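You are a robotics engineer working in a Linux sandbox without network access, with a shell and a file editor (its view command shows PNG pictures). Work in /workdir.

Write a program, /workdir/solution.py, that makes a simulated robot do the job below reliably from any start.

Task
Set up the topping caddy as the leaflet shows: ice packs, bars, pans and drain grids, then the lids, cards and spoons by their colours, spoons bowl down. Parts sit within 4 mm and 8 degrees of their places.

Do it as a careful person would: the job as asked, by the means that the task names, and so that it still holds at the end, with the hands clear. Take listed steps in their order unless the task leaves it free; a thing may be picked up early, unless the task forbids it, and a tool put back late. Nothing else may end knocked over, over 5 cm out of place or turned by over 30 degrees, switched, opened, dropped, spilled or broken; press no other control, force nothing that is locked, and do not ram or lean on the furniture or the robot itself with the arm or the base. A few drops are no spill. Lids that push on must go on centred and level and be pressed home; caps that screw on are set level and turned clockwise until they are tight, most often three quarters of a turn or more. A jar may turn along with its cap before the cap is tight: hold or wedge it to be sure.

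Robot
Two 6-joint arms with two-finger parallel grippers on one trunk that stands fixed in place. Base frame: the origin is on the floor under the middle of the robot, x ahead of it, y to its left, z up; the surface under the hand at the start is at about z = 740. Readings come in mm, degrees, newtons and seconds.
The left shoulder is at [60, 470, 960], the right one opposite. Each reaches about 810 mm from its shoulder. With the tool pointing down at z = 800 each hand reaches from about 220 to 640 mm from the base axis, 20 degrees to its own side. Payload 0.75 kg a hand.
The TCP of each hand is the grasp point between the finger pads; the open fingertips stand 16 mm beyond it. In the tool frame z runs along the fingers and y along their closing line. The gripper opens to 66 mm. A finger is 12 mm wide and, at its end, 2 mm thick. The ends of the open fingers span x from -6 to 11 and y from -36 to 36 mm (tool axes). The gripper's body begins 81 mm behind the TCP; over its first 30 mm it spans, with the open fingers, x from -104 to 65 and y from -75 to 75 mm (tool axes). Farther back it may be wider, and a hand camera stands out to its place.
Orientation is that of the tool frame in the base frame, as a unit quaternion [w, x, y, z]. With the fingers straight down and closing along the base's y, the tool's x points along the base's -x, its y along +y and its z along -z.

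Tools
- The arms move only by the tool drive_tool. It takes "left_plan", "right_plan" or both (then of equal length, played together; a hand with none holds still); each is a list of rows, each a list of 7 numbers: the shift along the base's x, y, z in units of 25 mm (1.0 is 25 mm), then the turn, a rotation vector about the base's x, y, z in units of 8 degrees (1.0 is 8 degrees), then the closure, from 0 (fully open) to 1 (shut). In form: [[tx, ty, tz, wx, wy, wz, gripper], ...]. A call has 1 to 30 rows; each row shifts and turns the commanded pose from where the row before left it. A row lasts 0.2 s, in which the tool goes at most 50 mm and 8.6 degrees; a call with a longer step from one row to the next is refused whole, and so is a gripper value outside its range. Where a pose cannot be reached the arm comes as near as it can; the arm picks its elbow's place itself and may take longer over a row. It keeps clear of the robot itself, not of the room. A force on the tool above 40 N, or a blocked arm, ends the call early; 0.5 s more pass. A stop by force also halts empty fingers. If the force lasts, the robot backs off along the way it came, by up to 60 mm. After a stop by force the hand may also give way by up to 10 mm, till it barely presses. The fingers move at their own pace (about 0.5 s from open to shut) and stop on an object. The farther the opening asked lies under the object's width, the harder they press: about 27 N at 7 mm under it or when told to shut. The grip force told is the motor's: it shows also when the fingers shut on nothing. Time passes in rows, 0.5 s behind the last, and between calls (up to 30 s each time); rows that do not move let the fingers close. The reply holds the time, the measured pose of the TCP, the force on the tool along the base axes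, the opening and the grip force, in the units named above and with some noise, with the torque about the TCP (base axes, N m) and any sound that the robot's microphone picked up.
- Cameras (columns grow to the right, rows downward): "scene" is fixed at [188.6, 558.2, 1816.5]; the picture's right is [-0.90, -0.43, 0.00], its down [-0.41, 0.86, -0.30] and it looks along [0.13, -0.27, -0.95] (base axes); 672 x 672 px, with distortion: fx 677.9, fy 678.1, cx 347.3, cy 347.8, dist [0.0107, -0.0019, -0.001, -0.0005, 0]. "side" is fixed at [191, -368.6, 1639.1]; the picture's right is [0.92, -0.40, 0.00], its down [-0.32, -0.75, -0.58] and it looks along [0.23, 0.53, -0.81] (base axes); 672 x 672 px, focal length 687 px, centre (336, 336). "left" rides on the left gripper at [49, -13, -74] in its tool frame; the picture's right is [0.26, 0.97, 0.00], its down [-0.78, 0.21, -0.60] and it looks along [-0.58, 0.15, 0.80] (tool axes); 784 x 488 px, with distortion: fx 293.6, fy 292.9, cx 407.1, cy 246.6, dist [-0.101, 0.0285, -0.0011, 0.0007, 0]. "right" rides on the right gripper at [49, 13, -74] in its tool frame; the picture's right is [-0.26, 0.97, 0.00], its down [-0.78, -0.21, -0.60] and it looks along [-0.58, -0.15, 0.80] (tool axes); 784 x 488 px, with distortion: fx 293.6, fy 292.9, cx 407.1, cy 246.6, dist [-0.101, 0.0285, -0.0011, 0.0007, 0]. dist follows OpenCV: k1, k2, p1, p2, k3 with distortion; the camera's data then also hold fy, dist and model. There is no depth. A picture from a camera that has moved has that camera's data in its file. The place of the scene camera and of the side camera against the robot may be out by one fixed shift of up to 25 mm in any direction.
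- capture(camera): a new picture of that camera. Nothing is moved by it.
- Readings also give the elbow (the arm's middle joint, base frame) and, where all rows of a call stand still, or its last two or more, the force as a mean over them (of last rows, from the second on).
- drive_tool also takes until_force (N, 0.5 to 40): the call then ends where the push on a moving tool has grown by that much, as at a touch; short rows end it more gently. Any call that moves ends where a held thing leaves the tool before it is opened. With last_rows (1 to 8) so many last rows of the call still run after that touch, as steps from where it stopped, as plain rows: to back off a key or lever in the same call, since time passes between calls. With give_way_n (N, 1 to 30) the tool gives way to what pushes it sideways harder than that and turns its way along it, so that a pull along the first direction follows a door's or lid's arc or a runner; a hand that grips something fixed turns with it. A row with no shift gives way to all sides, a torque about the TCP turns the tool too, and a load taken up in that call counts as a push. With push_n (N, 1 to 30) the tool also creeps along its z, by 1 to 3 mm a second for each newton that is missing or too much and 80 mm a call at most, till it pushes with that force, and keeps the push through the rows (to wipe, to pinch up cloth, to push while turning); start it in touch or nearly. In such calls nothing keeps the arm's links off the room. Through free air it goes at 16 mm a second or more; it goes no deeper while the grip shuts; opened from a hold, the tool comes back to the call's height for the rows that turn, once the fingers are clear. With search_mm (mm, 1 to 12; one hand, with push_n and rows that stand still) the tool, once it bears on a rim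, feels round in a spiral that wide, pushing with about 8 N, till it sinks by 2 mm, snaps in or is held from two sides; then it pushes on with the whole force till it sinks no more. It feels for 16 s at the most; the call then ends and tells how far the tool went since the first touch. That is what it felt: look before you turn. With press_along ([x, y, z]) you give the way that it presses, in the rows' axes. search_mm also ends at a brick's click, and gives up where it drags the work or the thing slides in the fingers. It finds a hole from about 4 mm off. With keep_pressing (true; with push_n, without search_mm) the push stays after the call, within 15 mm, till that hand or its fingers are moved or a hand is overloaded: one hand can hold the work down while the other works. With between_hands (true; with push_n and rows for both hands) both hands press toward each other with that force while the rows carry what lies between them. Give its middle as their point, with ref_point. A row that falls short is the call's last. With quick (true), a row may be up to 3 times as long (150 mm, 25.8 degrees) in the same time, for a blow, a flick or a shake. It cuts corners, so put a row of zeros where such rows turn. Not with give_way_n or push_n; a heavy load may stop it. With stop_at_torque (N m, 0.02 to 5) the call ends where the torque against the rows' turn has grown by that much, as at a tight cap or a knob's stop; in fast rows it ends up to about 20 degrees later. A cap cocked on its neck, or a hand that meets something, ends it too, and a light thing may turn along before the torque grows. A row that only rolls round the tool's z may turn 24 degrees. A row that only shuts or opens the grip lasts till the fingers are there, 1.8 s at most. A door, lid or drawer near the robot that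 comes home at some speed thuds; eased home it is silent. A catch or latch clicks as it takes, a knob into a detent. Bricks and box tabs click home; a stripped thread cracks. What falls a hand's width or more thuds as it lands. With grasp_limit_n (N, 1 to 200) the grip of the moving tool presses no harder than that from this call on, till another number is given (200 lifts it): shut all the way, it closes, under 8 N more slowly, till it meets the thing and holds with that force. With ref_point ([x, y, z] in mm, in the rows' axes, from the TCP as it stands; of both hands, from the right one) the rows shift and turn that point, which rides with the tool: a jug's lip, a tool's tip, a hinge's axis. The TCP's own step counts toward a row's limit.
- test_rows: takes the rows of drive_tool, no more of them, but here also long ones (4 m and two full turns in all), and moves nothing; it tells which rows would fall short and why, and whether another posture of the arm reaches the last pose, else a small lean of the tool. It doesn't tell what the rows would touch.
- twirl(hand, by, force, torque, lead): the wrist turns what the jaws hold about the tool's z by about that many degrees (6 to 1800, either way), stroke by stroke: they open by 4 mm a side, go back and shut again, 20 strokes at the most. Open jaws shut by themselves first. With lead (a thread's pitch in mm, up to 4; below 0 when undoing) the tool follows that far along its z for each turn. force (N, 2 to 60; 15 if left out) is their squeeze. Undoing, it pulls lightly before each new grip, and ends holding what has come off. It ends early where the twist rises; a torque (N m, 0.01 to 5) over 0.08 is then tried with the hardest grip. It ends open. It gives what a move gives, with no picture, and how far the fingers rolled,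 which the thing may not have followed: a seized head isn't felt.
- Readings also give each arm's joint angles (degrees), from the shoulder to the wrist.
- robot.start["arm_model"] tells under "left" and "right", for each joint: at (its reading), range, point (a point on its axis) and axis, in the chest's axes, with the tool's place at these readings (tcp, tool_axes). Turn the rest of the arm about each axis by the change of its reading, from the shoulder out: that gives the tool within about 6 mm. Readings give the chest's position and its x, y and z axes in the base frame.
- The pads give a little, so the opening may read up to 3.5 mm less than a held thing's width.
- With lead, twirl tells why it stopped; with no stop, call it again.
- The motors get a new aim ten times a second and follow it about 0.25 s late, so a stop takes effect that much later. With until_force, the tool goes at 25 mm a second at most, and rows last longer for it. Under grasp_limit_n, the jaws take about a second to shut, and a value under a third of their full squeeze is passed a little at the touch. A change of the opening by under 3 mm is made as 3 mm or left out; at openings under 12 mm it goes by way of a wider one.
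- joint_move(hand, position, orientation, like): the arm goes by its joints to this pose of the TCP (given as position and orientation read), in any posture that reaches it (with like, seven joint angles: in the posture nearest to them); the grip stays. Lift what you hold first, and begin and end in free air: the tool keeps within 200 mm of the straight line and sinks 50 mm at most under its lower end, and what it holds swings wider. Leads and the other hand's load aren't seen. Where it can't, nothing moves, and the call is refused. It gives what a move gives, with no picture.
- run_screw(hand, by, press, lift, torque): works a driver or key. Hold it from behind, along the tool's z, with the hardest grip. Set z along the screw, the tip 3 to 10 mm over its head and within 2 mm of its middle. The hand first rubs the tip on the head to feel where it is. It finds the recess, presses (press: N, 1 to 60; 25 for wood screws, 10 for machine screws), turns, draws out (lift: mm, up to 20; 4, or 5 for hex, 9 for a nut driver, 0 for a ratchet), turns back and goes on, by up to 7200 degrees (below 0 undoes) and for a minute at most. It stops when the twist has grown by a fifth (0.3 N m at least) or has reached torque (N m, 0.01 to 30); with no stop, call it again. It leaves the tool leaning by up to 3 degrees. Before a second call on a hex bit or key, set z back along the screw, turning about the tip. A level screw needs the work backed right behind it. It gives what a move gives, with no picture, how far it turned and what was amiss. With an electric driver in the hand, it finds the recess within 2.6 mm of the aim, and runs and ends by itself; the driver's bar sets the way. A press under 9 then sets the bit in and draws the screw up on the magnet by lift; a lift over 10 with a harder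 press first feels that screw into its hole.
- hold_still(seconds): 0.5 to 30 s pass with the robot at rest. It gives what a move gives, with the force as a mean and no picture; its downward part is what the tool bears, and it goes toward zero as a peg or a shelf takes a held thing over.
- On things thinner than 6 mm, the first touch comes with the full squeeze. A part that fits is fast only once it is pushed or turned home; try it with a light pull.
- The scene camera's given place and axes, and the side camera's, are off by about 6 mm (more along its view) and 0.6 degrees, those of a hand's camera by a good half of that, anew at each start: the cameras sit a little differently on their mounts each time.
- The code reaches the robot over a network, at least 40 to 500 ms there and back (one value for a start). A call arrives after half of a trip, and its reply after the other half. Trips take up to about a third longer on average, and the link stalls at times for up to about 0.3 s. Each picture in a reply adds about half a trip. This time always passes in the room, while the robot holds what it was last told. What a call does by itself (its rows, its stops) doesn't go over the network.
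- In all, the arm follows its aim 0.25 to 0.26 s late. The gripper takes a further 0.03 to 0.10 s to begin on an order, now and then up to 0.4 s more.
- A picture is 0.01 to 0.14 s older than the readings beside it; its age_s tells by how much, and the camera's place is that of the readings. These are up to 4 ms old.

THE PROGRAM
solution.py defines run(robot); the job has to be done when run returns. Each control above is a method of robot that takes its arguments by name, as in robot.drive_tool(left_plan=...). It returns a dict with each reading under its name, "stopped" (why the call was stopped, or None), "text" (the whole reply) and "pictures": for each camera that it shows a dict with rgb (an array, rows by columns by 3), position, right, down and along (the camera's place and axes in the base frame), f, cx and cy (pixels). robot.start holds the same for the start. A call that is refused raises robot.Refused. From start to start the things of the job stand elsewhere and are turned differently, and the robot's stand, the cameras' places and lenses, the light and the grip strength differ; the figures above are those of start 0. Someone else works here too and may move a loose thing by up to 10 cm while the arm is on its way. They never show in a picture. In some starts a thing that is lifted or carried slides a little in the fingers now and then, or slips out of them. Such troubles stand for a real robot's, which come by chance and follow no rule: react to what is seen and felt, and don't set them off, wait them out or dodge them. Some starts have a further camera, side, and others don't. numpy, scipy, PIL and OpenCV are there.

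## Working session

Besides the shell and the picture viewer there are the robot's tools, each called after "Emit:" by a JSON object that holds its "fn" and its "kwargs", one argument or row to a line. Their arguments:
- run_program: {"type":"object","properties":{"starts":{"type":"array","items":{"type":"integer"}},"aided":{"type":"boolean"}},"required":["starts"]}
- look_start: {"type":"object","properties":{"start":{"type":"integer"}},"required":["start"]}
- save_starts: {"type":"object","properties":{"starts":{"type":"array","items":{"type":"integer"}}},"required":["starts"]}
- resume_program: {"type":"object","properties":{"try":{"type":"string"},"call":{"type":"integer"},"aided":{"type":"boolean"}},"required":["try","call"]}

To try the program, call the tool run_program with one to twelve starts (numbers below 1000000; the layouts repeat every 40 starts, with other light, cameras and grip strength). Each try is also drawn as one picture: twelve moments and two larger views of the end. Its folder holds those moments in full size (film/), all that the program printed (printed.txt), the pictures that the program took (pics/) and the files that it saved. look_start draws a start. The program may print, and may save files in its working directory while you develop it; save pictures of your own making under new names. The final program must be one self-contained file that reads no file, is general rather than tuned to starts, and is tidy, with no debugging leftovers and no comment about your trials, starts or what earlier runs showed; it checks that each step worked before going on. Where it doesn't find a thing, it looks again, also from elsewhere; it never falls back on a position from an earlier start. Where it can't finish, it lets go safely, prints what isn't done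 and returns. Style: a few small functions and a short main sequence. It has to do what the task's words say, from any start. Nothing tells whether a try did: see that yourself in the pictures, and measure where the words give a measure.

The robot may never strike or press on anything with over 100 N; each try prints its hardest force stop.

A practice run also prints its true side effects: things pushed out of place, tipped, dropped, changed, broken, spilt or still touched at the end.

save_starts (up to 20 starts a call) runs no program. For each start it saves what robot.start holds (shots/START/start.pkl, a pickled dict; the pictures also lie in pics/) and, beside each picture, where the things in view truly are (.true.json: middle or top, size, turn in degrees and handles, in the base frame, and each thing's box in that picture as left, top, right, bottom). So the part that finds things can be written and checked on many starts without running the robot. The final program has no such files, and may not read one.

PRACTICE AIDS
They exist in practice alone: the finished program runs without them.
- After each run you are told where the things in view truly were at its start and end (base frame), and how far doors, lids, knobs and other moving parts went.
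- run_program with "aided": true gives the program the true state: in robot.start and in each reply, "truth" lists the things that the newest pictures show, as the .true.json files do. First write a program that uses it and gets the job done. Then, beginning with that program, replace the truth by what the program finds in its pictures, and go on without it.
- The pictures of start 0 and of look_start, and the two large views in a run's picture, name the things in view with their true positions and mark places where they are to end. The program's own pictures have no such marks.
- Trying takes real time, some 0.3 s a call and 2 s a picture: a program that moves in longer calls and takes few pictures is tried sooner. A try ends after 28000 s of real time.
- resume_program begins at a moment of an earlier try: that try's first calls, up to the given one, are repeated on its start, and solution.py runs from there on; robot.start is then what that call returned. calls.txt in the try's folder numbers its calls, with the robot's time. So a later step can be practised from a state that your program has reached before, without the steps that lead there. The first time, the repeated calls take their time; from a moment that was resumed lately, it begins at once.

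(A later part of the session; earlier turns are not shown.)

```bash
cd /workdir; cat src/g_find.py src/h_hands.py
```

```text
# ---------------------------------------------------------------- finding things

BETWEEN_TRAYS = ((330, 680), (-100, 400))
CADDY_VIEWS = {    # distance, lean, roll and spin
    "left": [(300, 15, 0, 0), (220, 0, 15, -60), (200, -10, -15, -130), (210, 30, -15, 60), (220, 30, 15, 130)],
    "right": [(330, 20, 0, 0), (300, 35, 15, 50), (300, 20, -15, -50), (300, 45, 0, -120)]}
TRAYS_FROM_CADDY = {"left": (0, 305, 0), "right": (0, -310, 0)}    # roughly
LANDMARKS = {"left": {LID: 3, PAN: 3}, "right": {ICE: 2, GRID: 3}}
SMALL_PARTS = {"left": {CARD: 3}, "right": {SPOON: 3, BAR: 2}}
SEEN, SURE = 0.57, 0.7    # shares of a thing's edges that the pictures show
GROUNDS = {BAR: (TRAY_FLOOR + 6, TABLE), SPOON: (TRAY_FLOOR + 4,)}


def around(point, reach):
    return np.array(point[:2])[:, None] + (-reach, reach)


def best_fit(fits):
    return max(fits, key=lambda found: found.support, default=Fit(None))


def spot_caddy(table, view, reach=70):
    """Finds the caddy in a view that may be some degrees off."""
    caddy = table.caddy
    area = BETWEEN_TRAYS if caddy.place is None else around(caddy.place[:3, 3], reach)
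    return best_fit(fit(caddy, [view], guess @ turned(z=turn), (6, 6, 12, 4, 4, 4))
                    for _, guess in search(caddy, [view], area, TABLE, 3) for turn in (0, 180))


def calibrate(table, arms):
    """Looks at the caddy in many postures, to learn its place and the arms' joint errors."""
    sightings = []
    for arm in arms:
        for way in CADDY_VIEWS[arm.side] * 2:
            if sum(sighting.arm is arm for sighting in sightings) == len(CADDY_VIEWS[arm.side]):
                break
            middle = np.mean(BETWEEN_TRAYS, 1) if table.caddy.place is None else table.caddy.place[:2, 3]
            view = look_toward(table, arm, np.r_[middle, TABLE + 35], *way)
            found = spot_caddy(table, view)
            if found.support > 0.72:
                sightings.append(Sighting(arm, view, table.caddy, TABLE, found))
                table.caddy.place = found.place
                solve_errors(arms, sightings)
        park(table, arm)
        if sum(sighting.arm is arm for sighting in sightings) < 2:
            raise Trouble(f"the {arm.side} hand does not find the caddy")
    return sightings


def best_views(views, thing):
    """The three views that show the most of a thing, and from nearest by."""
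    points = carry(thing.place, corners(thing.shape.bounds))

    def worth(view):
        return (view.shows(view.pixels(points)).mean() + 0.1) / np.linalg.norm(view.place[:3, 3] - points.mean(0))
    return sorted(views, key=worth)[-3:]


def is_free(table, thing):
    """Whether no other part is known to be where a thing is thought to be."""
    def heights(thing):
        return np.sort(carry(thing.place, corners(thing.shape.bounds))[:, 2])[[0, -1]]

    def shares_room(other):
        top = TABLE + 9 if other.shape is CADDY else heights(other)[1]
        return min(high, top) > max(low, heights(other)[0]) + 2 and overlap(thing, other) > 0.3

    low, high = heights(thing)
    return not any(shares_room(other) for other in table.placed() if other.shape in (*GRASPS, CADDY))


def find(table, things, views, area, steps=(0,)):
    """Searches an area for like things, and places as many of them as it is sure of."""
    shape, colour, found = things[0].shape, things[0].colour, []
    spread = (3, 4, 6, 8, 4, 3) if shape is BAR else (3, 3, 3, 3, 3, 3)
    for ground in np.add.outer(steps, GROUNDS.get(shape, [TRAY_FLOOR])).ravel():
        guesses = [Thing(shape, colour, guess) for _, guess in search(things[0], views, area, ground, 30)]
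        guesses = [thing for thing in guesses if is_free(table, thing)][:len(things) + (6 if shape is BAR else 3)]
        found += [fit(thing, best_views(views, thing), thing.place, spread, table.placed()) for thing in guesses]
    waiting = list(things)
    for result in sorted(found, key=lambda result: result.count * (0.5 - result.support)):
        if waiting and result.support > 0.55 and is_free(table, Thing(shape, colour, result.place)):
            waiting.pop().place = result.place


def find_stock(table, stock, views, area):
    """Adds the parts of some kinds to the table, found or not."""
    added = []
    for shape, count in stock.items():
        colours = {ICE: ["blue"], LID: LANES, CARD: LANES, SPOON: LANES}.get(shape, [None])
        for colour in colours:
            things = [Thing(shape, colour) for _ in range(count // len(colours))]
            table.things += things
            find(table, things, views, area)
            added += things
    return [thing for thing in added if thing.place is not None]


def find_tray(table, views, area):
    tray = Thing(TRAY)
    for _, guess in search(tray, views, area, TABLE, 1):
        tray.place = levelled(fit(tray, views, guess, (3, 3, 1, 0.3, 0.3, 2), table.placed()).place, TABLE)
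        table.things.append(tray)


def add_fittings(table):
    """Adds the holders that the cards stand in and the rails that the spoons lie on."""
    trays = table.of_kind(TRAY)
    for thing in table.placed():
        if thing.shape is CARD:
            table.things.append(Thing(HOLDER, place=levelled(thing.place, TRAY_FLOOR)))
    spoons = [thing.place[:3, 3] for thing in table.placed() if thing.shape is SPOON]
    if spoons and trays:
        places = [tray.place @ turned(z=turn) for tray in trays for turn in (0, 180)]
        place = min(places, key=lambda place: np.linalg.norm(carry(place, (75, 87, 0)) - np.median(spoons, 0)))
        table.things.append(Thing(RAILS, place=place))


def look_over(table, arm, middle):
    """Takes pictures of a part of the table about as large as a tray."""
    spots = ((-115, -1), (0, -1), (100, -1), (100, 1), (0, 1), (-115, 1))
    return [look_toward(table, arm, middle + (x, 60 * side, 0), 225, 5, -12 * side, (20 if x else -20) * side) for x, side in spots]


def take_stock(table, arms, arm, views, sightings):
    """Finds an arm's tray and parts. The large parts also tell more about the joint errors."""
    area = around(table.caddy.place[:3, 3] + TRAYS_FROM_CADDY[arm.side], 210)
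    for thing in find_stock(table, LANDMARKS[arm.side], views, area):
        for view in best_views(views, thing):
            found = fit(thing, [view], thing.place, (3, 3, 3, 1, 1, 1), table.placed(thing))
            if found.support > 0.65:
                sightings.append(Sighting(arm, view, thing, TRAY_FLOOR, found))
    solve_errors(arms, sightings)
    views = [view.seen_from(arm.tool(view.joints) @ arm.mount) for view in views]
    find_tray(table, views, area)
    find_stock(table, SMALL_PARTS[arm.side], views, area)


def survey(table, arms):
    """Finds the caddy, the trays and all the parts."""
    sightings = calibrate(table, arms)
    for arm in arms:
        views = look_over(table, arm, table.caddy.place[:3, 3] + TRAYS_FROM_CADDY[arm.side])
        park(table, arm)
        take_stock(table, arms, arm, views, sightings)
    add_fittings(table)


# ---------------------------------------------------------------- looking closely

def middle_of(thing):
    return thing.place @ pose(thing.shape.bounds.mean(0))


def doubt(table, thing, views):
    """How unsure of a thing's pose some views would leave us."""
    gains = np.vstack([edge_gains(view, *visible_edges(thing.shape, thing.place, view, table.placed(thing)),
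                                  middle_of(thing), thing) for view in views])
    variances = np.diag(np.linalg.inv(gains.T @ gains / 10 + np.diag([0.05] * 6 + [BLOOM ** -2])))
    return variances[:3].sum() + 0.3 * variances[3:6].sum()


def best_viewpoint(table, arm, things, other_eyes, distance=170):
    """The posture whose view of some things adds most to the views from other camera poses."""
    target, blank = np.mean([middle_of(thing)[:3, 3] for thing in things], 0), arm.view(arm.lens)
    like = other_eyes[-1] @ invert(arm.mount) if other_eyes else arm.tool()

    def worth(joints, cost):
        views = [blank.seen_from(eye) for eye in (*other_eyes, arm.tool(joints) @ arm.mount)]
        return np.log(sum(doubt(table, thing, views) for thing in things)) + 0.15 * cost

    options = list(zip(*viewpoints(table, arm, target, distance, like)))[:40]
    return min(options, key=lambda option: worth(*option))[0]


def refit(table, thing, views):
    """Fits a thing about its place, and moves it by much only if the views clearly say so."""
    near, far = (fit(thing, views, thing.place, spread, table.placed(thing), middle_of(thing))
                 for spread in ((2, 2, 1.2, 1.5, 1.5, 2.5), (6, 6, 7, 11, 11, 8)))
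    return far if far.support > max(near.support + 0.08, SURE - 0.05) else near


def measure(table, arm, things, views, distance=170):
    """Places things by some views, with more views while in doubt. What is not seen is lost."""
    for more in (True, True, False):
        fits = [refit(table, thing, views) for thing in things]
        if not more or min(found.support for found in fits) > SURE:
            break
        eyes = [view.place for view in views]
        views = [*views, look_from(table, arm, best_viewpoint(table, arm, things, eyes, distance))]
    for thing, found in zip(things, fits):
        thing.near, thing.place = middle_of(thing)[:3, 3], found.place if found.support > SEEN else None
    for thing in things:
        if thing.place is None:
            raise Trouble(f"the {thing} is not where it was")


def sight_caddy(table, arm, view):
    """Corrects the caddy's place to where a view has it; tells whether it is seen there."""
    others = table.placed(table.caddy)
    if arm.load:
        others.append(Thing(arm.load.shape, place=arm.tool() @ arm.load.place))
    found = fit(table.caddy, [view], levelled(table.caddy.place, TABLE), (2.5, 2.5, 1, 0.3, 0.3, 1), others)
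    if found.support > 0.5:
        table.move_caddy(found.place)
    return found.support > 0.5


def seek_caddy(table, arm):
    """Looks for the caddy from farther away."""
    for way in CADDY_VIEWS[arm.side]:
        view = look_toward(table, arm, carry(table.caddy.place, (0, 0, 35)), 320, *way[1:])
        found = spot_caddy(table, view, 130)
        if found.support > 0.5:
            return table.move_caddy(levelled(found.place, TABLE))
    raise Trouble("the caddy is not to be found")


def inspect(table, arm, things, distance=170):
    """Measures how things sit in the caddy: from where the camera is, and from another side."""
    views = []
    for view in (arm.look(), None):
        view = view or look_from(table, arm, best_viewpoint(table, arm, things, [views[0].place], distance))
        before = table.caddy.place
        sight_caddy(table, arm, view)
        views = [old.seen_from(table.caddy.place @ invert(before) @ old.place) for old in views] + [view]
    measure(table, arm, things, views, distance)


def nearest_arm(arms, point):
    return min(arms, key=lambda arm: np.linalg.norm(arm.shoulder - point))


def seek(table, arms, thing):
    """Looks for a lost thing: around where it was, and then over both trays and the caddy."""
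    spots = [table.caddy.place[:3, 3] + step for step in (*TRAYS_FROM_CADDY.values(), 0)]
    if thing.near is not None:
        spots = [thing.near, *sorted(spots, key=lambda spot: np.linalg.norm(spot - thing.near))]
    for spot in spots:
        arm = nearest_arm(arms, spot)
        clear_way(table, arms, arm)
        find(table, [thing], look_over(table, arm, np.r_[spot[:2], TABLE]), around(spot, 180), (0, -5, 8))
        if thing.place is not None:
            return
    raise Trouble(f"the {thing} is not to be found")


def clear_way(table, arms, working):
    for arm in arms:
        if arm is not working:
            park(table, arm)


# ---------------------------------------------------------------- handling things

def fit_load(arm, views):
    """How the load sits in the fingers: about as before, unless the views clearly say otherwise."""
    load, views = arm.load, [view.seen_from(arm.mount) for view in views]
    near = fit(load, views, load.taken, (1.2, 0.4, 0.7, 0.8, 2.5, 0.8), frame=PAD)
    far = fit(load, views, load.place, (4, 0.6, 4, 1.5, 12, 1.5), frame=PAD)
    if max(near.support, far.support) < SEEN:
        far = best_fit(fit(load, views, PAD @ turned(y=turn) @ invert(PAD) @ load.place, (10, 1.5, 8, 5, 10, 5), frame=PAD)
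                       for turn in range(-60, 61, 20))
    has_slid = far.support > max(near.support + (0.04 if load.colour else 0.08), SEEN)
    return far if has_slid else near, has_slid


def sight_load(arm, view, step=None):
    """Corrects how the load sits in the fingers; tells whether it is seen there.

    In doubt the hand takes a step, if it may, and so sees the load against another background.
    """
    found, has_slid = fit_load(arm, [view])
    if step is not None and (found.support < SURE or has_slid and not arm.load.colour):
        arm.slide(pose(step) @ arm.tool())
        found, has_slid = fit_load(arm, [view, arm.look()])
    if found.support > 0.5:
        arm.load.place = found.place
    if has_slid:
        arm.load.taken = found.place
    return found.support > 0.5


def stand_off(table, tool):
    """A pose behind a grasp where the open hand is clear and can look."""
    relief, points = table.relief(), hand_points(FULL_GAP)
    for distance in (55, 75, 95, 120):
        if clearance(relief, backed(tool, distance), points) > 10:
            break
    return backed(tool, distance)


def close_on(arm, thing, place, offer):
    """Brings the fingers round a thing, and shuts them."""
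    tool, pads = place @ offer.tool, PAD[:3, 3]
    arm.settle(backed(tool, 12), pads, tool[:3, 2], first=offer.grasp.opening)
    arm.go_on(backed(tool, 12), 12 * tool[:3, 2], pads)
    if arm.miss(tool, pads) @ tool[:3, 2] > 1.2:
        arm.go_on(tool, np.zeros(3), pads, 0.8)
    if np.linalg.norm(arm.miss(tool, pads)) > 3.5:
        arm.slide(backed(tool, 40))
        raise Trouble(f"the fingers met something at the {thing}")
    taken = invert(offer.grasp.held @ from_twist(offset(tool, arm.tool()) * (1, 0, 1, 0, 1, 0)))
    arm.grip(0)
    arm.load = Load(thing.shape, thing.colour, taken, thing=thing, taken=taken, width=offer.grasp.width)


def let_go(table, arm):
    """Opens the fingers and backs away."""
    tool, load, arm.load = arm.tool(), arm.load, None
    load.thing.place = tool @ load.place
    arm.grip(min(load.width + 11, FULL_GAP))
    arm.creep(backed(tool, 20), 8)
    arm.slide(stand_off(table, tool), then=FULL_GAP)


def pick(table, thing, offer):
    """Looks at a thing from two sides and lifts it, unless it lies otherwise than was planned for."""
    arm, before = offer.arm, thing.place
    behind = arm.nearest_joints(stand_off(table, thing.place @ offer.tool))
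    aside = best_viewpoint(table, arm, [thing], [arm.tool(behind) @ arm.mount])
    views = [look_from(table, arm, joints) for joints in (aside, behind)]
    measure(table, arm, [thing], views)
    found = fit(thing, views[1:], thing.place, (0.6, 0.6, 0.3, 0.3, 0.3, 0.5), table.placed(thing), middle_of(thing))
    if found.support < 0.4:
        raise Trouble(f"the {thing} is not seen from close by")
    if abs(offset(before, found.place)).max() > 5:
        return
    if np.linalg.norm(offset(arm.tool(behind), arm.tool())) > 12:
        travel(table, arm, behind)
    close_on(arm, thing, found.place, offer)
    thing.place, tool = None, arm.tool()
    arm.creep(raised(tool, 30), 12)
    if not sight_load(arm, arm.look(), 30 * UP):
        arm.creep(tool)
        let_go(table, arm)
        raise Trouble(f"the {thing} did not come along")


def tool_over(arm, goal, height, aside=(0, 0, 0)):
    """The tool's pose with its load some way up from a goal."""
    return pose(goal.way * height + aside) @ goal.place @ invert(arm.load.place)


def height_over(arm, goal):
    """By how much the load's highest corner is still short of a goal."""
    points = corners(arm.load.shape.bounds)
    return ((carry(arm.tool() @ arm.load.place, points) - carry(goal.place, points)) @ goal.way).max()


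def hover(table, arm, goal):
    """Carries the load to above its goal and looks at it."""
    before = arm.load.place
    view = look_from(table, arm, arm.nearest_joints(tool_over(arm, goal, goal.depth + 22)))
    sight_load(arm, view, 30 * UP)
    if abs(offset(before, arm.load.place)).max() > 8:
        raise Trouble(f"the {arm.load} has slid in the fingers")
    return view


def lower(arm, goal, wiggle=0.0):
    """Lowers the load to its goal, wiggling it past the rim; tells whether it got there."""
    foot, home = carry(arm.load.place, arm.load.shape.bounds.mean(0)), tool_over(arm, goal, 0)
    heights = [goal.depth + 2, goal.depth - 3.5, *np.arange(goal.depth - 9, 4, -12), -1.5]
    arm.settle(pose(goal.way * heights[0]) @ home, foot, -goal.way)
    for before, height in itertools.pairwise(heights):
        arm.go_on(pose(goal.way * before) @ home, goal.way * (height - before), foot, wiggle=wiggle * (before > goal.depth))
        if arm.miss(home, foot) @ -goal.way > max(height, 0) + 4.5:
            return False
    if arm.load.colour:    # a grey load does not stand out enough in there
        sight_load(arm, arm.look())
    return height_over(arm, goal) < max(goal.depth / 3, 3.5)


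def put_down(table, offer):
    hover(table, offer.arm, offer.goal)
    lower(offer.arm, offer.goal)
    let_go(table, offer.arm)


def seat(table, slot, offer):
    """Puts the load into its slot, trying again a little to each side where it catches."""
    arm = offer.arm
    if not sight_caddy(table, arm, hover(table, arm, offer.goal)):
        seek_caddy(table, arm)
        raise Trouble("the caddy was not where it had been")
    goal = min(slot.goals(table), key=lambda goal: np.linalg.norm(offset(goal.place, offer.goal.place)))
    if not lower(arm, goal, 3 if slot.shape in (BAR, LID, CARD, SPOON) or slot.thing.setbacks else 0):
        arm.creep(raised(arm.tool(), goal.depth + 20), 10)
        raise Trouble(f"the {slot.thing} did not go in")
    let_go(table, arm)
    slot.thing.place = goal.place
    inspect(table, arm, [slot.pan.thing, slot.thing] if slot.shape is GRID else [slot.thing])


def hand_over(table, offer, taking):
    """Passes the load to the other hand in the air."""
    giver, taker, thing = offer.arm, taking.arm, offer.arm.load.thing
    travel(table, taker, taker.nearest_joints(backed(offer.goal.place @ taking.tool, 90)), first=FULL_GAP)
    tool = offer.goal.place @ invert(giver.load.place)
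    travel(table, giver, giver.nearest_joints(backed(tool, 60)))
    giver.slide(tool)
    sight_load(giver, giver.look())
    place = giver.tool() @ giver.load.place
    taker.slide(backed(place @ taking.tool, 45))
    found = fit(thing, [taker.look()], place, (2, 2, 2, 1.5, 1.5, 1.5), frame=place @ taking.tool @ PAD)
    close_on(taker, thing, found.place if found.support > 0.4 else place, taking)
    giver.load = None
    giver.grip(30)
    giver.slide(backed(tool, 80))
    sight_load(taker, taker.look())
```

```bash
cd /workdir; cat src/i_job.py; cat dev/x_log.py dev/x_guard.py dev/x_lim.py dev/build.py
```

```text
# ---------------------------------------------------------------- the job

def is_filled(table, slot, slack=0.0):
    """Whether a slot's thing sits in it. A pan must sit truer, as its lid will follow it."""
    if slot.thing is None or slot.thing.place is None:
        return False
    error = slot.error(table)
    within = min((1.9 if slot.shape is PAN else 3.1) + slack, 3.8)
    return np.linalg.norm(error[:2]) < within and np.linalg.norm(error[:3]) < 4 and np.linalg.norm(error[3:]) < 7


def choose_thing(table, slot, slots):
    """The like part, not yet used, that lies nearest to the caddy."""
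    used = [other.thing for other in slots]
    spare = [thing for thing in table.of_kind(slot.shape, slot.colour) if thing not in used]
    return min(spare, key=lambda thing: np.inf if thing.place is None else
               np.linalg.norm(thing.place[:3, 3] - table.caddy.place[:3, 3]))


def advance(table, arms, slot):
    """Takes the next step toward filling a slot."""
    thing = slot.thing
    holding = [Offer(0, arm, Grasp(invert(arm.load.place), arm.load.width)) for arm in arms if arm.load]
    if not holding and thing.place is None:
        return seek(table, arms, thing)
    how, offer, taking = plan(table, arms, slot, holding or ways_to_take(table, arms, thing))
    if not np.isfinite(offer.cost):
        raise Trouble(f"there is no way to bring the {thing} to its place")
    clear_way(table, arms, offer.arm)
    if not holding:
        pick(table, thing, offer)
    elif how == "seat":
        seat(table, slot, offer)
    elif how == "hand over":
        hand_over(table, offer, taking)
    else:
        put_down(table, offer)


def fill(table, arms, slot):
    for attempt in range(14):
        try:
            advance(table, arms, slot)
        except Trouble as trouble:
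            print(trouble)
            slot.thing.setbacks += 1
        if is_filled(table, slot, 0.1 * attempt):
            return
    raise Trouble(f"the {slot.thing} is not in its place")


def run(robot):
    table, arms, steps = Table(), [Arm(robot, "left"), Arm(robot, "right")], all_slots()
    slots = [slot for step in steps for slot in step]
    try:
        for arm in arms:
            park(table, arm)
            find_mount(arm)
        survey(table, arms)
        for slot in slots:
            slot.thing = choose_thing(table, slot, slots)
            fill(table, arms, slot)
    except Trouble as trouble:
        print(trouble)
    for arm in arms:
        park(table, arm)
import pickle as _pk, time as _t, builtins as _b
np.set_printoptions(suppress=True,linewidth=200,precision=1)
_LOG=open('log.txt','w',buffering=1); _FITS=[]; _TRUTH={}; _S=dict(pic=0,t0=_t.time(),depth=0,time=0,table=None,arms=None,calls=0)
def _say(*a): _b.print('%4.0f %4.0f c%d'%(_t.time()-_S['t0'],_S['time'],_S['calls']),'  '*_S['depth'],*a,file=_LOG)
def print(*a,**k):
    if 'GIVE UP' in a[:1] or 'CRASH' in a[:1] or k: _b.print(*a,**k)
    if not k: _say('PRINT',*a)
def _wrap(name,show=lambda *a,**k:'',after=None):
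    f=globals()[name]
    def g(*a,**k):
        _say(name,show(*a,**k)); _S['depth']+=1
        try: r=f(*a,**k)
        finally: _S['depth']-=1
        if after: _say(' ->',after(r,*a,**k))
        return r
    globals()[name]=g
_look=Arm.look
def _lk(s):
    class P:
        def capture(_,**k):
            r=robot.capture(**k); _S['truth']=r.get('truth'); return r
    robot=s.robot; s.robot=P()
    try: v=_look(s)
    finally: s.robot=robot
    _TRUTH[_S['calls']+1]=_S['truth']; v.data['call']=_S['calls']+1
    _S['pic']+=1; _S['calls']+=1; v.data['n']=_S['pic']; v.data['side']=s.side; v.data['gap']=s.gap; v.data['mount']=s.mount; v.data['joints']=s.joints; v.data['base']=v.place
    return v
Arm.look=_lk
_fit=fit
def fit(thing,views,guess,spread,others=(),frame=None):
    r=_fit(thing,views,guess,spread,others,frame); fr=guess if frame is None else frame
    _FITS.append(dict(shape=thing.shape.name,colour=thing.colour,views=[({k:x for k,x in v.data.items() if k!='rgb'},v.place) for v in views],guess=guess,spread=spread,frame=frame,
        others=[(o.shape.name,o.colour,o.place) for o in others],place=r.place,support=r.support,count=r.count,who=_sys._getframe(1).f_code.co_name))
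    if _FITS[-1]['who']=='<genexpr>': _FITS[-1]['who']=_sys._getframe(2).f_code.co_name
    if _FITS[-1]['who'] not in('find','best_fit'): _say('fit#%d'%(len(_FITS)-1),thing,'pic',[v.data.get('call') for v in views],'sup %.2f n %d'%(r.support,r.count),to_twist(invert(fr)@r.place@invert(guess)@fr))
    return r
_read=Arm.read
def _rd(s,reply):
    _read(s,reply); _S['time']=reply['time_s']; _S['reply']=reply; _S['calls']+='arm_model' not in reply
    t=reply.get('text','')
    if any(w in t for w in('sound','heard','short','reach','thud','click','left the')): _say('TEXT',' '.join(l for l in t.splitlines() if any(w in l for w in('sound','heard','short','reach','thud','click','left the')))[:300])
Arm.read=_rd
_drive=Arm.drive; _MOVES=[]
def _dr(s,aims,openings,**k):
    q0=s.joints.copy()
    try: _drive(s,aims,openings,**k)
    finally: _MOVES.append(dict(side=s.side,q0=q0,c=s.inverse(np.array(aims[:len(openings)])),q=s.joints.copy(),call=_S['calls'],held=s.load and s.load.shape.name,raw=_S['reply'][s.side+'_joint angles']))
Arm.drive=_dr
_play=Arm.play
def _fo(s,rows,**k):
    a=s.tool(); goal=s.tool(rows[-1]); who=_sys._getframe(1).f_code.co_name
    try: _play(s,rows,**k)
    finally:
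        b=s.tool(); _say(s.side[0].upper(),who,goal[:3,3],'d %.0f'%np.linalg.norm(goal[:3,3]-a[:3,3]),'miss',b[:3,3]-goal[:3,3],to_twist(b@invert(goal))[3:],'q',s.joints.round().astype(int),'gap %.1f'%s.gap,'F',np.round(_S['reply'][s.side+'_contact_force']).astype(int))
Arm.play=_fo
_go=Arm.go_on
def _g2(s,tool,step,point,*a,**k):
    try: _go(s,tool,step,point,*a,**k)
    finally: _say(s.side[0].upper(),'go_on %.0f'%np.linalg.norm(step),'miss',-s.miss(pose(step*np.ones(3))@tool,point),step_between(tool,s.tool())[3:],'q',s.joints.round(1),'F',np.round(_S['reply'][s.side+'_contact_force']).astype(int))
Arm.go_on=_g2
_KEY={'ice pack':'ice','bar':'pan bar','pan':'topping pan','drain grid':'grid','lid':'lid','card':'card','spoon':'spoon','caddy':'caddy'}
def _true(slot,table):
    """true offset of the nearest like thing from the slot, in the caddy's axes"""
    tr=_S.get('truth') or []; c=[t for t in tr if 'caddy' in t['name']]
    if c: _S['cad']=c[0]
    c=_S.get('cad'); ts=[t for t in tr if _KEY[slot.shape.name] in t['name']]
    if not c or not ts: return None
    yaw=min((c['yaw']+k for k in(0,180,-180,360,-360)),key=lambda y:abs(y-yaw_of(table.caddy.place)))
    C=pose((*c['centre'][:2],740),(0,0,yaw))@pose((0,7,0)); want=carry(pose((slot.lane,0,0))@slot.seat,slot.shape.bounds.mean(0))
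    t=min(ts,key=lambda t:np.linalg.norm(carry(invert(C),t['centre'])-want)); e=carry(invert(C),t['centre'])-want
    return (e,'yaw',(t['yaw']-yaw+90)%180-90,'tilt',t['tilt']) if np.linalg.norm(e)<90 else None
_grip=Arm.grip
def _gr(s,o):
    a=s.tool(); _grip(s,o); _say(s.side[0].upper(),'grip',o,'gap',s.gap,'force',_S['reply'][s.side+'_finger_force'],'moved',offset(a,s.tool()))
Arm.grip=_gr
def _keep(table,arms,*a): _S['table'],_S['arms']=table,arms; return ''
_wrap('spot_caddy',after=lambda r,*a,**k:'%.2f'%r.support)
_wrap('survey',_keep,after=lambda r,t,a:str([(x.error,to_twist(x.flange)) for x in a])+'\n'+'\n'.join('      %s %s'%(x,None if x.place is None else to_twist(x.place)) for x in t.things))
_wrap('plan',after=lambda r,*a:(r[0],r[1].arm and r[1].arm.side,round(r[1].cost,1),r[1].goal and to_twist(r[1].goal.place),'hold',r[1].grasp and to_twist(r[1].grasp.held)))
for _n in('pick','seat','put_down','hand_over','seek','let_go','close_on','inspect','seek_caddy'): _wrap(_n)
_wrap('lower',after=lambda r,arm,goal,*a:('LOWER',str(arm.load),r,round(height_over(arm,goal),1),'true',_true(_S['slot'],_S['table'])))
_fill=fill
def fill(table,arms,slot):
    _S['slot']=slot; _say('FILL',str(slot.thing),slot.lane)
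    try: _fill(table,arms,slot); _say('DONE',str(slot.thing),slot.error(table),'true',_true(slot,table))
    except Trouble as t:
        if not globals().get('LOOSE',1): raise
        print('GIVE UP',t)
        for a in arms:
            if a.load: a.grip(FULL_GAP); a.lose()
_inspect=inspect
def inspect(table,*a):
    _inspect(table,*a); _say('SEEN',str(_S['slot'].thing),_S['slot'].error(table),'true',_true(_S['slot'],table))
import sys as _sys
_run=run
def run(robot):
    try: _run(robot)
    except Exception:
        import traceback; _say(traceback.format_exc()); print('CRASH',traceback.format_exc().splitlines()[-1])
    finally:
        _pk.dump((_FITS,_TRUTH),open('fits.pkl','wb')); _pk.dump(_MOVES,open('moves.pkl','wb'))

import signal as _signal, faulthandler as _fh, time as _time, sys as _sys
cv2.setNumThreads(1)
class _Guard:
    """watchdog: ends the try if it computes too long between calls or runs too long"""
    def __init__(s,robot,total):
        s._r=robot; s._end=_time.time()+total; s.Refused=robot.Refused; s.start=robot.start; s.n=0; s.busy=0.0
        def boom(*a): raise KeyboardInterrupt('watchdog')
        try: _signal.signal(_signal.SIGALRM,boom); s._sig=True
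        except ValueError: s._sig=False
        s._arm()
    def _arm(s):
        if s._sig: _signal.alarm(240)
        _fh.dump_traceback_later(300,exit=True,file=_sys.__stderr__)
    def off(s):
        if s._sig: _signal.alarm(0)
        _fh.cancel_dump_traceback_later()
    def __getattr__(s,name):
        f=getattr(s._r,name)
        def call(**k):
            if _time.time()>s._end: raise KeyboardInterrupt('total time')
            s._arm(); s.n+=1; t=_time.time(); r=f(**k); s.busy+=_time.time()-t; s._arm(); return r
        return call
_inner=run
def run(robot):
    g=_Guard(robot,globals().get('LIMIT',2400)); t=_time.time()
    try: _inner(g)
    except KeyboardInterrupt:
        import traceback; traceback.print_exc(file=_sys.stdout)
    finally:
        g.off(); print('calls',g.n,'real %.0f s, in robot %.0f s, cpu %.0f s'%(_time.time()-t,g.busy,_time.process_time()),'alarm',g._sig)
LIMIT=2200
import glob,sys
s=''.join(open(f).read() for f in sorted(glob.glob('/workdir/src/[a-y]_*.py')))
for f in sys.argv[1:]: s+='\n\n'+open('/workdir/dev/'+f).read()
open('/workdir/solution.py','w').write(s); print(len(s.splitlines()),'lines')
```

```bash
cd /workdir; cat dev/sm.sh dev/lg.sh dev/fe.sh; cat dev/x_feel.py; ls runs | tail -8
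```

```text
#!/bin/bash
# sm.sh RUN_startS [n] : compact story of a try
grep -E "FILL|DONE|PRINT|TEXT|LOWER|SEEN|FEEL" /workdir/runs/$1/log.txt | sed -E 's/^ *[0-9]+ +[0-9]+ //; s/ +/ /g; s/array//g; s/np.float64//g; s/\(the readings.*//; s/approached as far as the arm can//' | awk '{k=$0; sub(/^c[0-9]+ /,"",k); if(k!=p) print; p=k}' | cut -c1-170 | head -${2:-200}
#!/bin/bash
# lg.sh RUN_startS from to : the log between two calls
awk -v a=$2 -v b=$3 '{c=substr($3,2)+0} $3 ~ /^c[0-9]+$/ && c>=a && c<=b' /workdir/runs/$1/log.txt | sed -E 's/^ *[0-9]+ +[0-9]+ //; s/ +/ /g; s/array//g; s/np.float64//g; s/\[ /[/g; s/ \]/]/g' | cut -c1-${4:-175}
#!/bin/bash
grep -E "FILL|TRIAL|FEEL|TRUE|LOWER|PRINT|DONE" /workdir/runs/$1/log.txt | sed -E 's/^ *[0-9]+ +[0-9]+ //; s/ +/ /g; s/array//g; s/np.float64//g; s/np\.//g; s/\[ /[/g; s/ \]/]/g'| cut -c1-${2:-280}
LOOSE=1
_all=all_slots
def all_slots():
    s=_all(); return [s[1],[s[2][1]],[s[4][1]],[s[5][0]],[s[6][0]]]
_lower=lower; _N={}
def lower(arm,goal,wiggle=0):
    sh=arm.load.shape; rng=np.random.default_rng(_S['calls'])
    if goal.depth>6 and not _N.get(sh) and sh is not PAN:
        _N[sh]=1
        for r,w in ((0,0),(0,2.5),(1.3,2.5),(1.3,3.5),(0,0),(2,3.5),(2,2.5),(2.6,3.5))[:6 if sh is SPOON else 8]:
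            a=rng.uniform(0,6.28); d=np.array([np.cos(a),np.sin(a),0])*r
            ok=_lower(arm,replace(goal,place=pose(_S['table'].caddy.place[:3,:3]@d)@goal.place),w); h=height_over(arm,goal)
            arm.look(); t=_true(_S['slot'],_S['table']) or [np.full(3,99.),0,0,0,0]
            _say('TRIAL',sh.name,r,w,int(ok),'%.1f'%h,*d[:2].round(1),*t[0].round(1),t[4],*_S['cad']['centre'][:2])
            arm.creep(raised(arm.tool(),goal.depth+20),10); v=arm.look(); sight_load(arm,v,30*UP); sight_caddy(_S['table'],arm,v)
            goal=min(_S['slot'].goals(_S['table']),key=lambda g:np.linalg.norm(offset(g.place,goal.place)))
    return _lower(arm,goal,wiggle)
_fill2=fill
def fill(table,arms,slot):
    _S['left']=6; _fill2(table,arms,slot)
_adv=advance
def advance(*a):
    _S['left']-=1
    if _S['left']<0: raise Trouble('enough')
    _adv(*a)
022_start5
022_start6
023_start0
023_start11
023_start12
023_start2
023_start5
023_start6
```

View /workdir/start0/pics/000_scene.png

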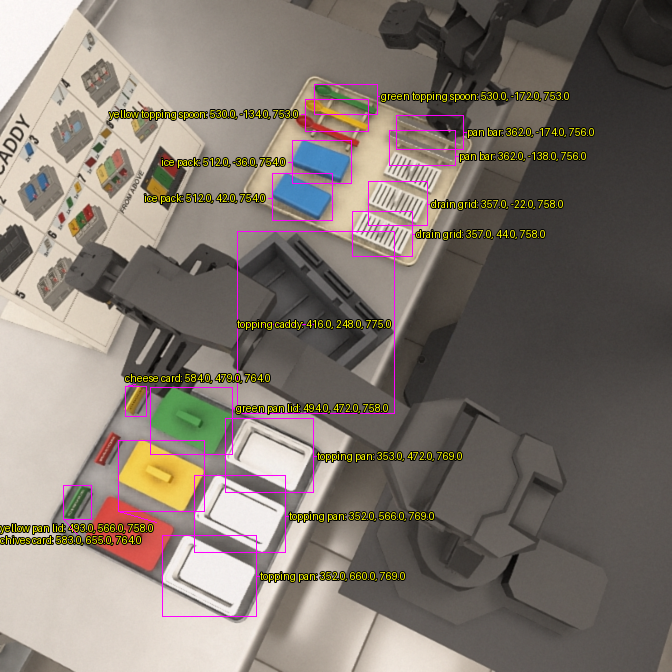

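```bash
cd /workdir; for s in 0 2 5 6 11 12; do echo "== $s"; dev/fe.sh 023_start$s 200 | awk '/FILL yellow spoon/{p=1} p'; done
```

```text
== 0
== 2
== 5
== 6
== 11
== 12bash: dev/fe.sh: Permission denied
bash: dev/fe.sh: Permission denied
bash: dev/fe.sh: Permission denied
bash: dev/fe.sh: Permission denied
bash: dev/fe.sh: Permission denied
bash: dev/fe.sh: Permission denied
```

```bash
cd /workdir; chmod +x dev/*.sh; for s in 0 2 5 6 11 12; do echo "== $s"; dev/fe.sh 023_start$s 170 | awk '/FILL yellow spoon/{p=1} p'; done
```

```text
== 0
c459 FILL yellow spoon -76.0
c498 -> ('LOWER', 'yellow spoon', True_, (12.2), 'true', (([0.1, 2.6, -0.5]), 'yaw', 0.0, 'tilt', 0))
c499 TRIAL spoon 0 0 1 12.2 0.0 0.0 0.1 2.6 -0.5 0 416.0 248.0
c506 -> ('LOWER', 'yellow spoon', False, (57.6), 'true', (([1.4, 2. , 77.5]), 'yaw', 0.0, 'tilt', 0))
c507 TRIAL spoon 0 2.5 0 57.6 0.0 0.0 -5.4 0.3 55.5 15 416.0 248.0
c516 -> ('LOWER', 'yellow spoon', False, (56.8), 'true', None)
c517 TRIAL spoon 1.3 2.5 0 56.8 1.0 -0.8 -6.0 -1.0 55.5 16 416.0 248.0
c529 -> ('LOWER', 'yellow spoon', True_, (-0.0), 'true', (([-22. , 1.2, 0.5]), 'yaw', 0.0, 'tilt', 24))
c530 TRIAL spoon 1.3 3.5 1 -0.0 -1.3 0.1 -22.0 1.2 0.5 24 416.0 248.0
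c540 -> ('LOWER', 'yellow spoon', False, (46.9), 'true', None)
c541 TRIAL spoon 0 0 0 46.9 -0.0 0.0 -13.0 0.5 50.5 29 416.0 248.0
c549 -> ('LOWER', 'yellow spoon', False, (49.1), 'true', None)
c550 TRIAL spoon 2 3.5 0 49.1 2.0 0.1 -7.7 0.5 52.5 26 416.0 248.0
c562 -> ('LOWER', 'yellow spoon', True_, (0.4), 'true', (([-20.1, 1.9, 3.5]), 'yaw', 1.0, 'tilt', 25))
c572 PRINT the yellow spoon is not where it was
c621 PRINT the yellow spoon is not to be found
c671 PRINT the yellow spoon is not to be found
c721 PRINT the yellow spoon is not to be found
c721 PRINT enough
c721 PRINT enough
c721 PRINT enough
c721 PRINT enough
c721 PRINT enough
c721 PRINT enough
c721 PRINT enough
c721 PRINT enough
c721 PRINT GIVE UP the yellow spoon is not in its place
c722 PRINT calls 722 real 763 s, in robot 663 s, cpu 76 s alarm True
== 2
c455 FILL yellow spoon -76.0
c487 PRINT the caddy was not where it had been
c491 PRINT the caddy was not where it had been
c495 PRINT the caddy was not where it had been
c499 PRINT the caddy was not where it had been
c499 PRINT enough
c499 PRINT enough
c499 PRINT enough
c499 PRINT enough
c499 PRINT enough
c499 PRINT enough
c499 PRINT enough
c499 PRINT enough
c499 PRINT GIVE UP the yellow spoon is not in its place
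c501 PRINT calls 501 real 580 s, in robot 511 s, cpu 55 s alarm True
== 5
c471 FILL yellow spoon -76.0
c510 -> ('LOWER', 'yellow spoon', True_, (8.6), 'true', (([0.9, 1.8, -0.5]), 'yaw', 1.0, 'tilt', 1))
c511 TRIAL spoon 0 0 1 8.6 -0.0 -0.0 0.9 1.8 -0.5 1 507.0 226.0
c519 -> ('LOWER', 'yellow spoon', False, (61.5), 'true', None)
c520 TRIAL spoon 0 2.5 0 61.5 0.0 -0.0 -9.2 0.6 56.5 10 507.0 226.0
c526 -> ('LOWER', 'yellow spoon', False, (61.6), 'true', None)
c527 TRIAL spoon 1.3 2.5 0 61.6 -0.8 -1.0 -9.4 -1.4 57.5 9 507.0 226.0
c533 -> ('LOWER', 'yellow spoon', False, (61.7), 'true', None)
c534 TRIAL spoon 1.3 3.5 0 61.7 -1.1 0.7 -11.3 -0.2 55.5 12 507.0 226.0
c540 -> ('LOWER', 'yellow spoon', False, (62.7), 'true', None)
c541 TRIAL spoon 0 0 0 62.7 -0.0 0.0 -7.3 -0.5 56.5 10 507.0 226.0
c547 -> ('LOWER', 'yellow spoon', False, (60.9), 'true', None)
c548 TRIAL spoon 2 3.5 0 60.9 0.9 -1.8 -2.7 -5.0 56.5 13 507.0 226.0
c554 -> ('LOWER', 'yellow spoon', False, (59.2), 'true', None)
c555 PRINT the yellow spoon did not go in
c561 -> ('LOWER', 'yellow spoon', False, (64.1), 'true', (([-5.5, -2.7, 73.5]), 'yaw', 0.0, 'tilt', 13))
c562 PRINT the yellow spoon did not go in
c568 -> ('LOWER', 'yellow spoon', False, (60.9), 'true', (([-8.5, -2.4, 73.5]), 'yaw', 1.0, 'tilt', 12))
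c569 PRINT the yellow spoon did not go in
c576 -> ('LOWER', 'yellow spoon', False, (57.0), 'true', (([-10.5, -3.3, 76.5]), 'yaw', 1.0, 'tilt', 15))
c577 PRINT the yellow spoon did not go in
c577 PRINT enough
c577 PRINT enough
c577 PRINT enough
c577 PRINT enough
c577 PRINT enough
c577 PRINT enough
c577 PRINT enough
c577 PRINT enough
c577 PRINT GIVE UP the yellow spoon is not in its place
c579 PRINT calls 579 real 688 s, in robot 598 s, cpu 68 s alarm True
== 6
c581 FILL yellow spoon -76.0
c621 -> ('LOWER', 'yellow spoon', True_, (0.8), 'true', (([-0. , 0.1, 0.5]), 'yaw', 0.0, 'tilt', 0))
c622 TRIAL spoon 0 0 1 0.8 -0.0 -0.0 -0.0 0.1 0.5 0 465.0 131.0
c634 -> ('LOWER', 'yellow spoon', True_, (-0.4), 'true', (([-0.9, -1. , -0.5]), 'yaw', 0.0, 'tilt', 0))
c635 TRIAL spoon 0 2.5 1 -0.4 0.0 -0.0 -0.9 -1.0 -0.5 0 465.0 131.0
c647 -> ('LOWER', 'yellow spoon', True_, (0.2), 'true', (([-1.2, 1. , -0.5]), 'yaw', 0.0, 'tilt', 0))
c648 TRIAL spoon 1.3 2.5 1 0.2 -0.6 1.2 -1.2 1.0 -0.5 0 465.0 131.0
c660 -> ('LOWER', 'yellow spoon', True_, (0.6), 'true', (([-0. , 0.1, -0.5]), 'yaw', 0.0, 'tilt', 0))
c661 TRIAL spoon 1.3 3.5 1 0.6 1.2 0.4 -0.0 0.1 -0.5 0 465.0 131.0
c673 -> ('LOWER', 'yellow spoon', True_, (0.0), 'true', (([0.1, -0.9, -0.5]), 'yaw', 0.0, 'tilt', 0))
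c674 TRIAL spoon 0 0 1 0.0 -0.0 0.0 0.1 -0.9 -0.5 0 465.0 131.0
c686 -> ('LOWER', 'yellow spoon', True_, (1.2), 'true', (([-0.8, -2. , 0.5]), 'yaw', 0.0, 'tilt', 1))
c687 TRIAL spoon 2 3.5 1 1.2 -0.8 -1.8 -0.8 -2.0 0.5 1 465.0 131.0
c699 -> ('LOWER', 'yellow spoon', True_, (0.6), 'true', (([0.1, -0.9, -0.5]), 'yaw', -1.0, 'tilt', 1))
c705 PRINT there is no way to bring the yellow spoon to its place
c705 PRINT there is no way to bring the yellow spoon to its place
c705 PRINT there is no way to bring the yellow spoon to its place
c705 PRINT enough
c705 PRINT enough
c705 PRINT enough
c705 PRINT enough
c705 PRINT enough
c705 PRINT enough
c705 PRINT enough
c705 PRINT enough
c705 PRINT GIVE UP the yellow spoon is not in its place
c706 PRINT calls 706 real 699 s, in robot 614 s, cpu 72 s alarm True
== 11
c441 FILL yellow spoon -76.0
c482 -> ('LOWER', 'yellow spoon', True_, (3.8), 'true', (([0.1, -0.1, 0.5]), 'yaw', 0.0, 'tilt', 1))
c483 TRIAL spoon 0 0 1 3.8 -0.0 -0.0 0.1 -0.1 0.5 1 464.0 163.0
c489 -> ('LOWER', 'yellow spoon', False, (59.6), 'true', (([-0. , 0.9, 85.5]), 'yaw', 0.0, 'tilt', 1))
c490 TRIAL spoon 0 2.5 0 59.6 -0.0 0.0 0.7 -3.0 59.5 3 464.0 163.0
c497 -> ('LOWER', 'yellow spoon', False, (54.4), 'true', None)
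c498 TRIAL spoon 1.3 2.5 0 54.4 0.4 -1.3 -0.6 -1.3 56.5 1 464.0 163.0
c505 -> ('LOWER', 'yellow spoon', False, (57.7), 'true', None)
c506 TRIAL spoon 1.3 3.5 0 57.7 1.3 0.3 3.1 0.5 60.5 1 464.0 163.0
c518 -> ('LOWER', 'yellow spoon', True_, (3.1), 'true', (([0.5, -2. , 0.5]), 'yaw', 0.0, 'tilt', 1))
c519 TRIAL spoon 0 0 1 3.1 -0.0 -0.0 0.5 -2.0 0.5 1 464.0 163.0
c526 -> ('LOWER', 'yellow spoon', False, (55.6), 'true', (([0.3, -1.1, 81.5]), 'yaw', 0.0, 'tilt', 1))
c527 TRIAL spoon 2 3.5 0 55.6 -1.3 -1.5 0.7 -3.0 57.5 0 464.0 163.0
c536 -> ('LOWER', 'yellow spoon', False, (31.0), 'true', None)
c537 PRINT the yellow spoon did not go in
c543 -> ('LOWER', 'yellow spoon', False, (61.5), 'true', (([-0.6, -1.3, 82.5]), 'yaw', 0.0, 'tilt', 2))
c544 PRINT the yellow spoon did not go in
c550 -> ('LOWER', 'yellow spoon', False, (63.2), 'true', (([0.5, -2. , 75.5]), 'yaw', 0.0, 'tilt', 1))
c551 PRINT the yellow spoon did not go in
c557 -> ('LOWER', 'yellow spoon', False, (65.9), 'true', (([2.1, -4.8, 65.5]), 'yaw', 0.0, 'tilt', 1))
c558 PRINT the yellow spoon did not go in
c558 PRINT enough
c558 PRINT enough
c558 PRINT enough
c558 PRINT enough
c558 PRINT enough
c558 PRINT enough
c558 PRINT enough
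c558 PRINT enough
c558 PRINT GIVE UP the yellow spoon is not in its place
c560 PRINT calls 560 real 599 s, in robot 519 s, cpu 58 s alarm True
== 12
c672 FILL yellow spoon -76.0
c713 -> ('LOWER', 'yellow spoon', True_, (8.1), 'true', (([-0.3, 2.6, -0.5]), 'yaw', 0.0, 'tilt', 0))
c714 TRIAL spoon 0 0 1 8.1 -0.0 0.0 -0.3 2.6 -0.5 0 497.0 107.0
c723 -> ('LOWER', 'yellow spoon', False, (58.9), 'true', None)
c724 TRIAL spoon 0 2.5 0 58.9 0.0 -0.0 -6.0 -0.3 55.5 14 497.0 107.0
c732 -> ('LOWER', 'yellow spoon', False, (60.9), 'true', None)
c733 TRIAL spoon 1.3 2.5 0 60.9 -1.3 0.0 -6.3 2.9 56.5 11 497.0 107.0
c745 -> ('LOWER', 'yellow spoon', True_, (7.5), 'true', (([-1. , 3.8, -0.5]), 'yaw', -3.0, 'tilt', 4))
c746 TRIAL spoon 1.3 3.5 1 7.5 -1.1 0.7 -1.0 3.8 -0.5 4 498.0 107.0
c752 -> ('LOWER', 'yellow spoon', False, (67.4), 'true', (([0.6, 6.5, 76.5]), 'yaw', -3.0, 'tilt', 1))
c753 TRIAL spoon 0 0 0 67.4 -0.0 -0.0 -9.6 11.7 57.5 7 498.0 107.0
c761 -> ('LOWER', 'yellow spoon', False, (66.2), 'true', None)
c762 TRIAL spoon 2 3.5 0 66.2 1.6 -1.2 -23.9 26.0 48.5 6 498.0 107.0
c766 PRINT the left arm did not get through: out of reach
c766 PRINT there is no way to bring the yellow spoon to its place
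c766 PRINT there is no way to bring the yellow spoon to its place
c766 PRINT there is no way to bring the yellow spoon to its place
c766 PRINT enough
c766 PRINT enough
c766 PRINT enough
c766 PRINT enough
c766 PRINT enough
c766 PRINT enough
c766 PRINT enough
c766 PRINT enough
c766 PRINT GIVE UP the yellow spoon is not in its place
c768 PRINT calls 768 real 814 s, in robot 695 s, cpu 103 s alarm True
```

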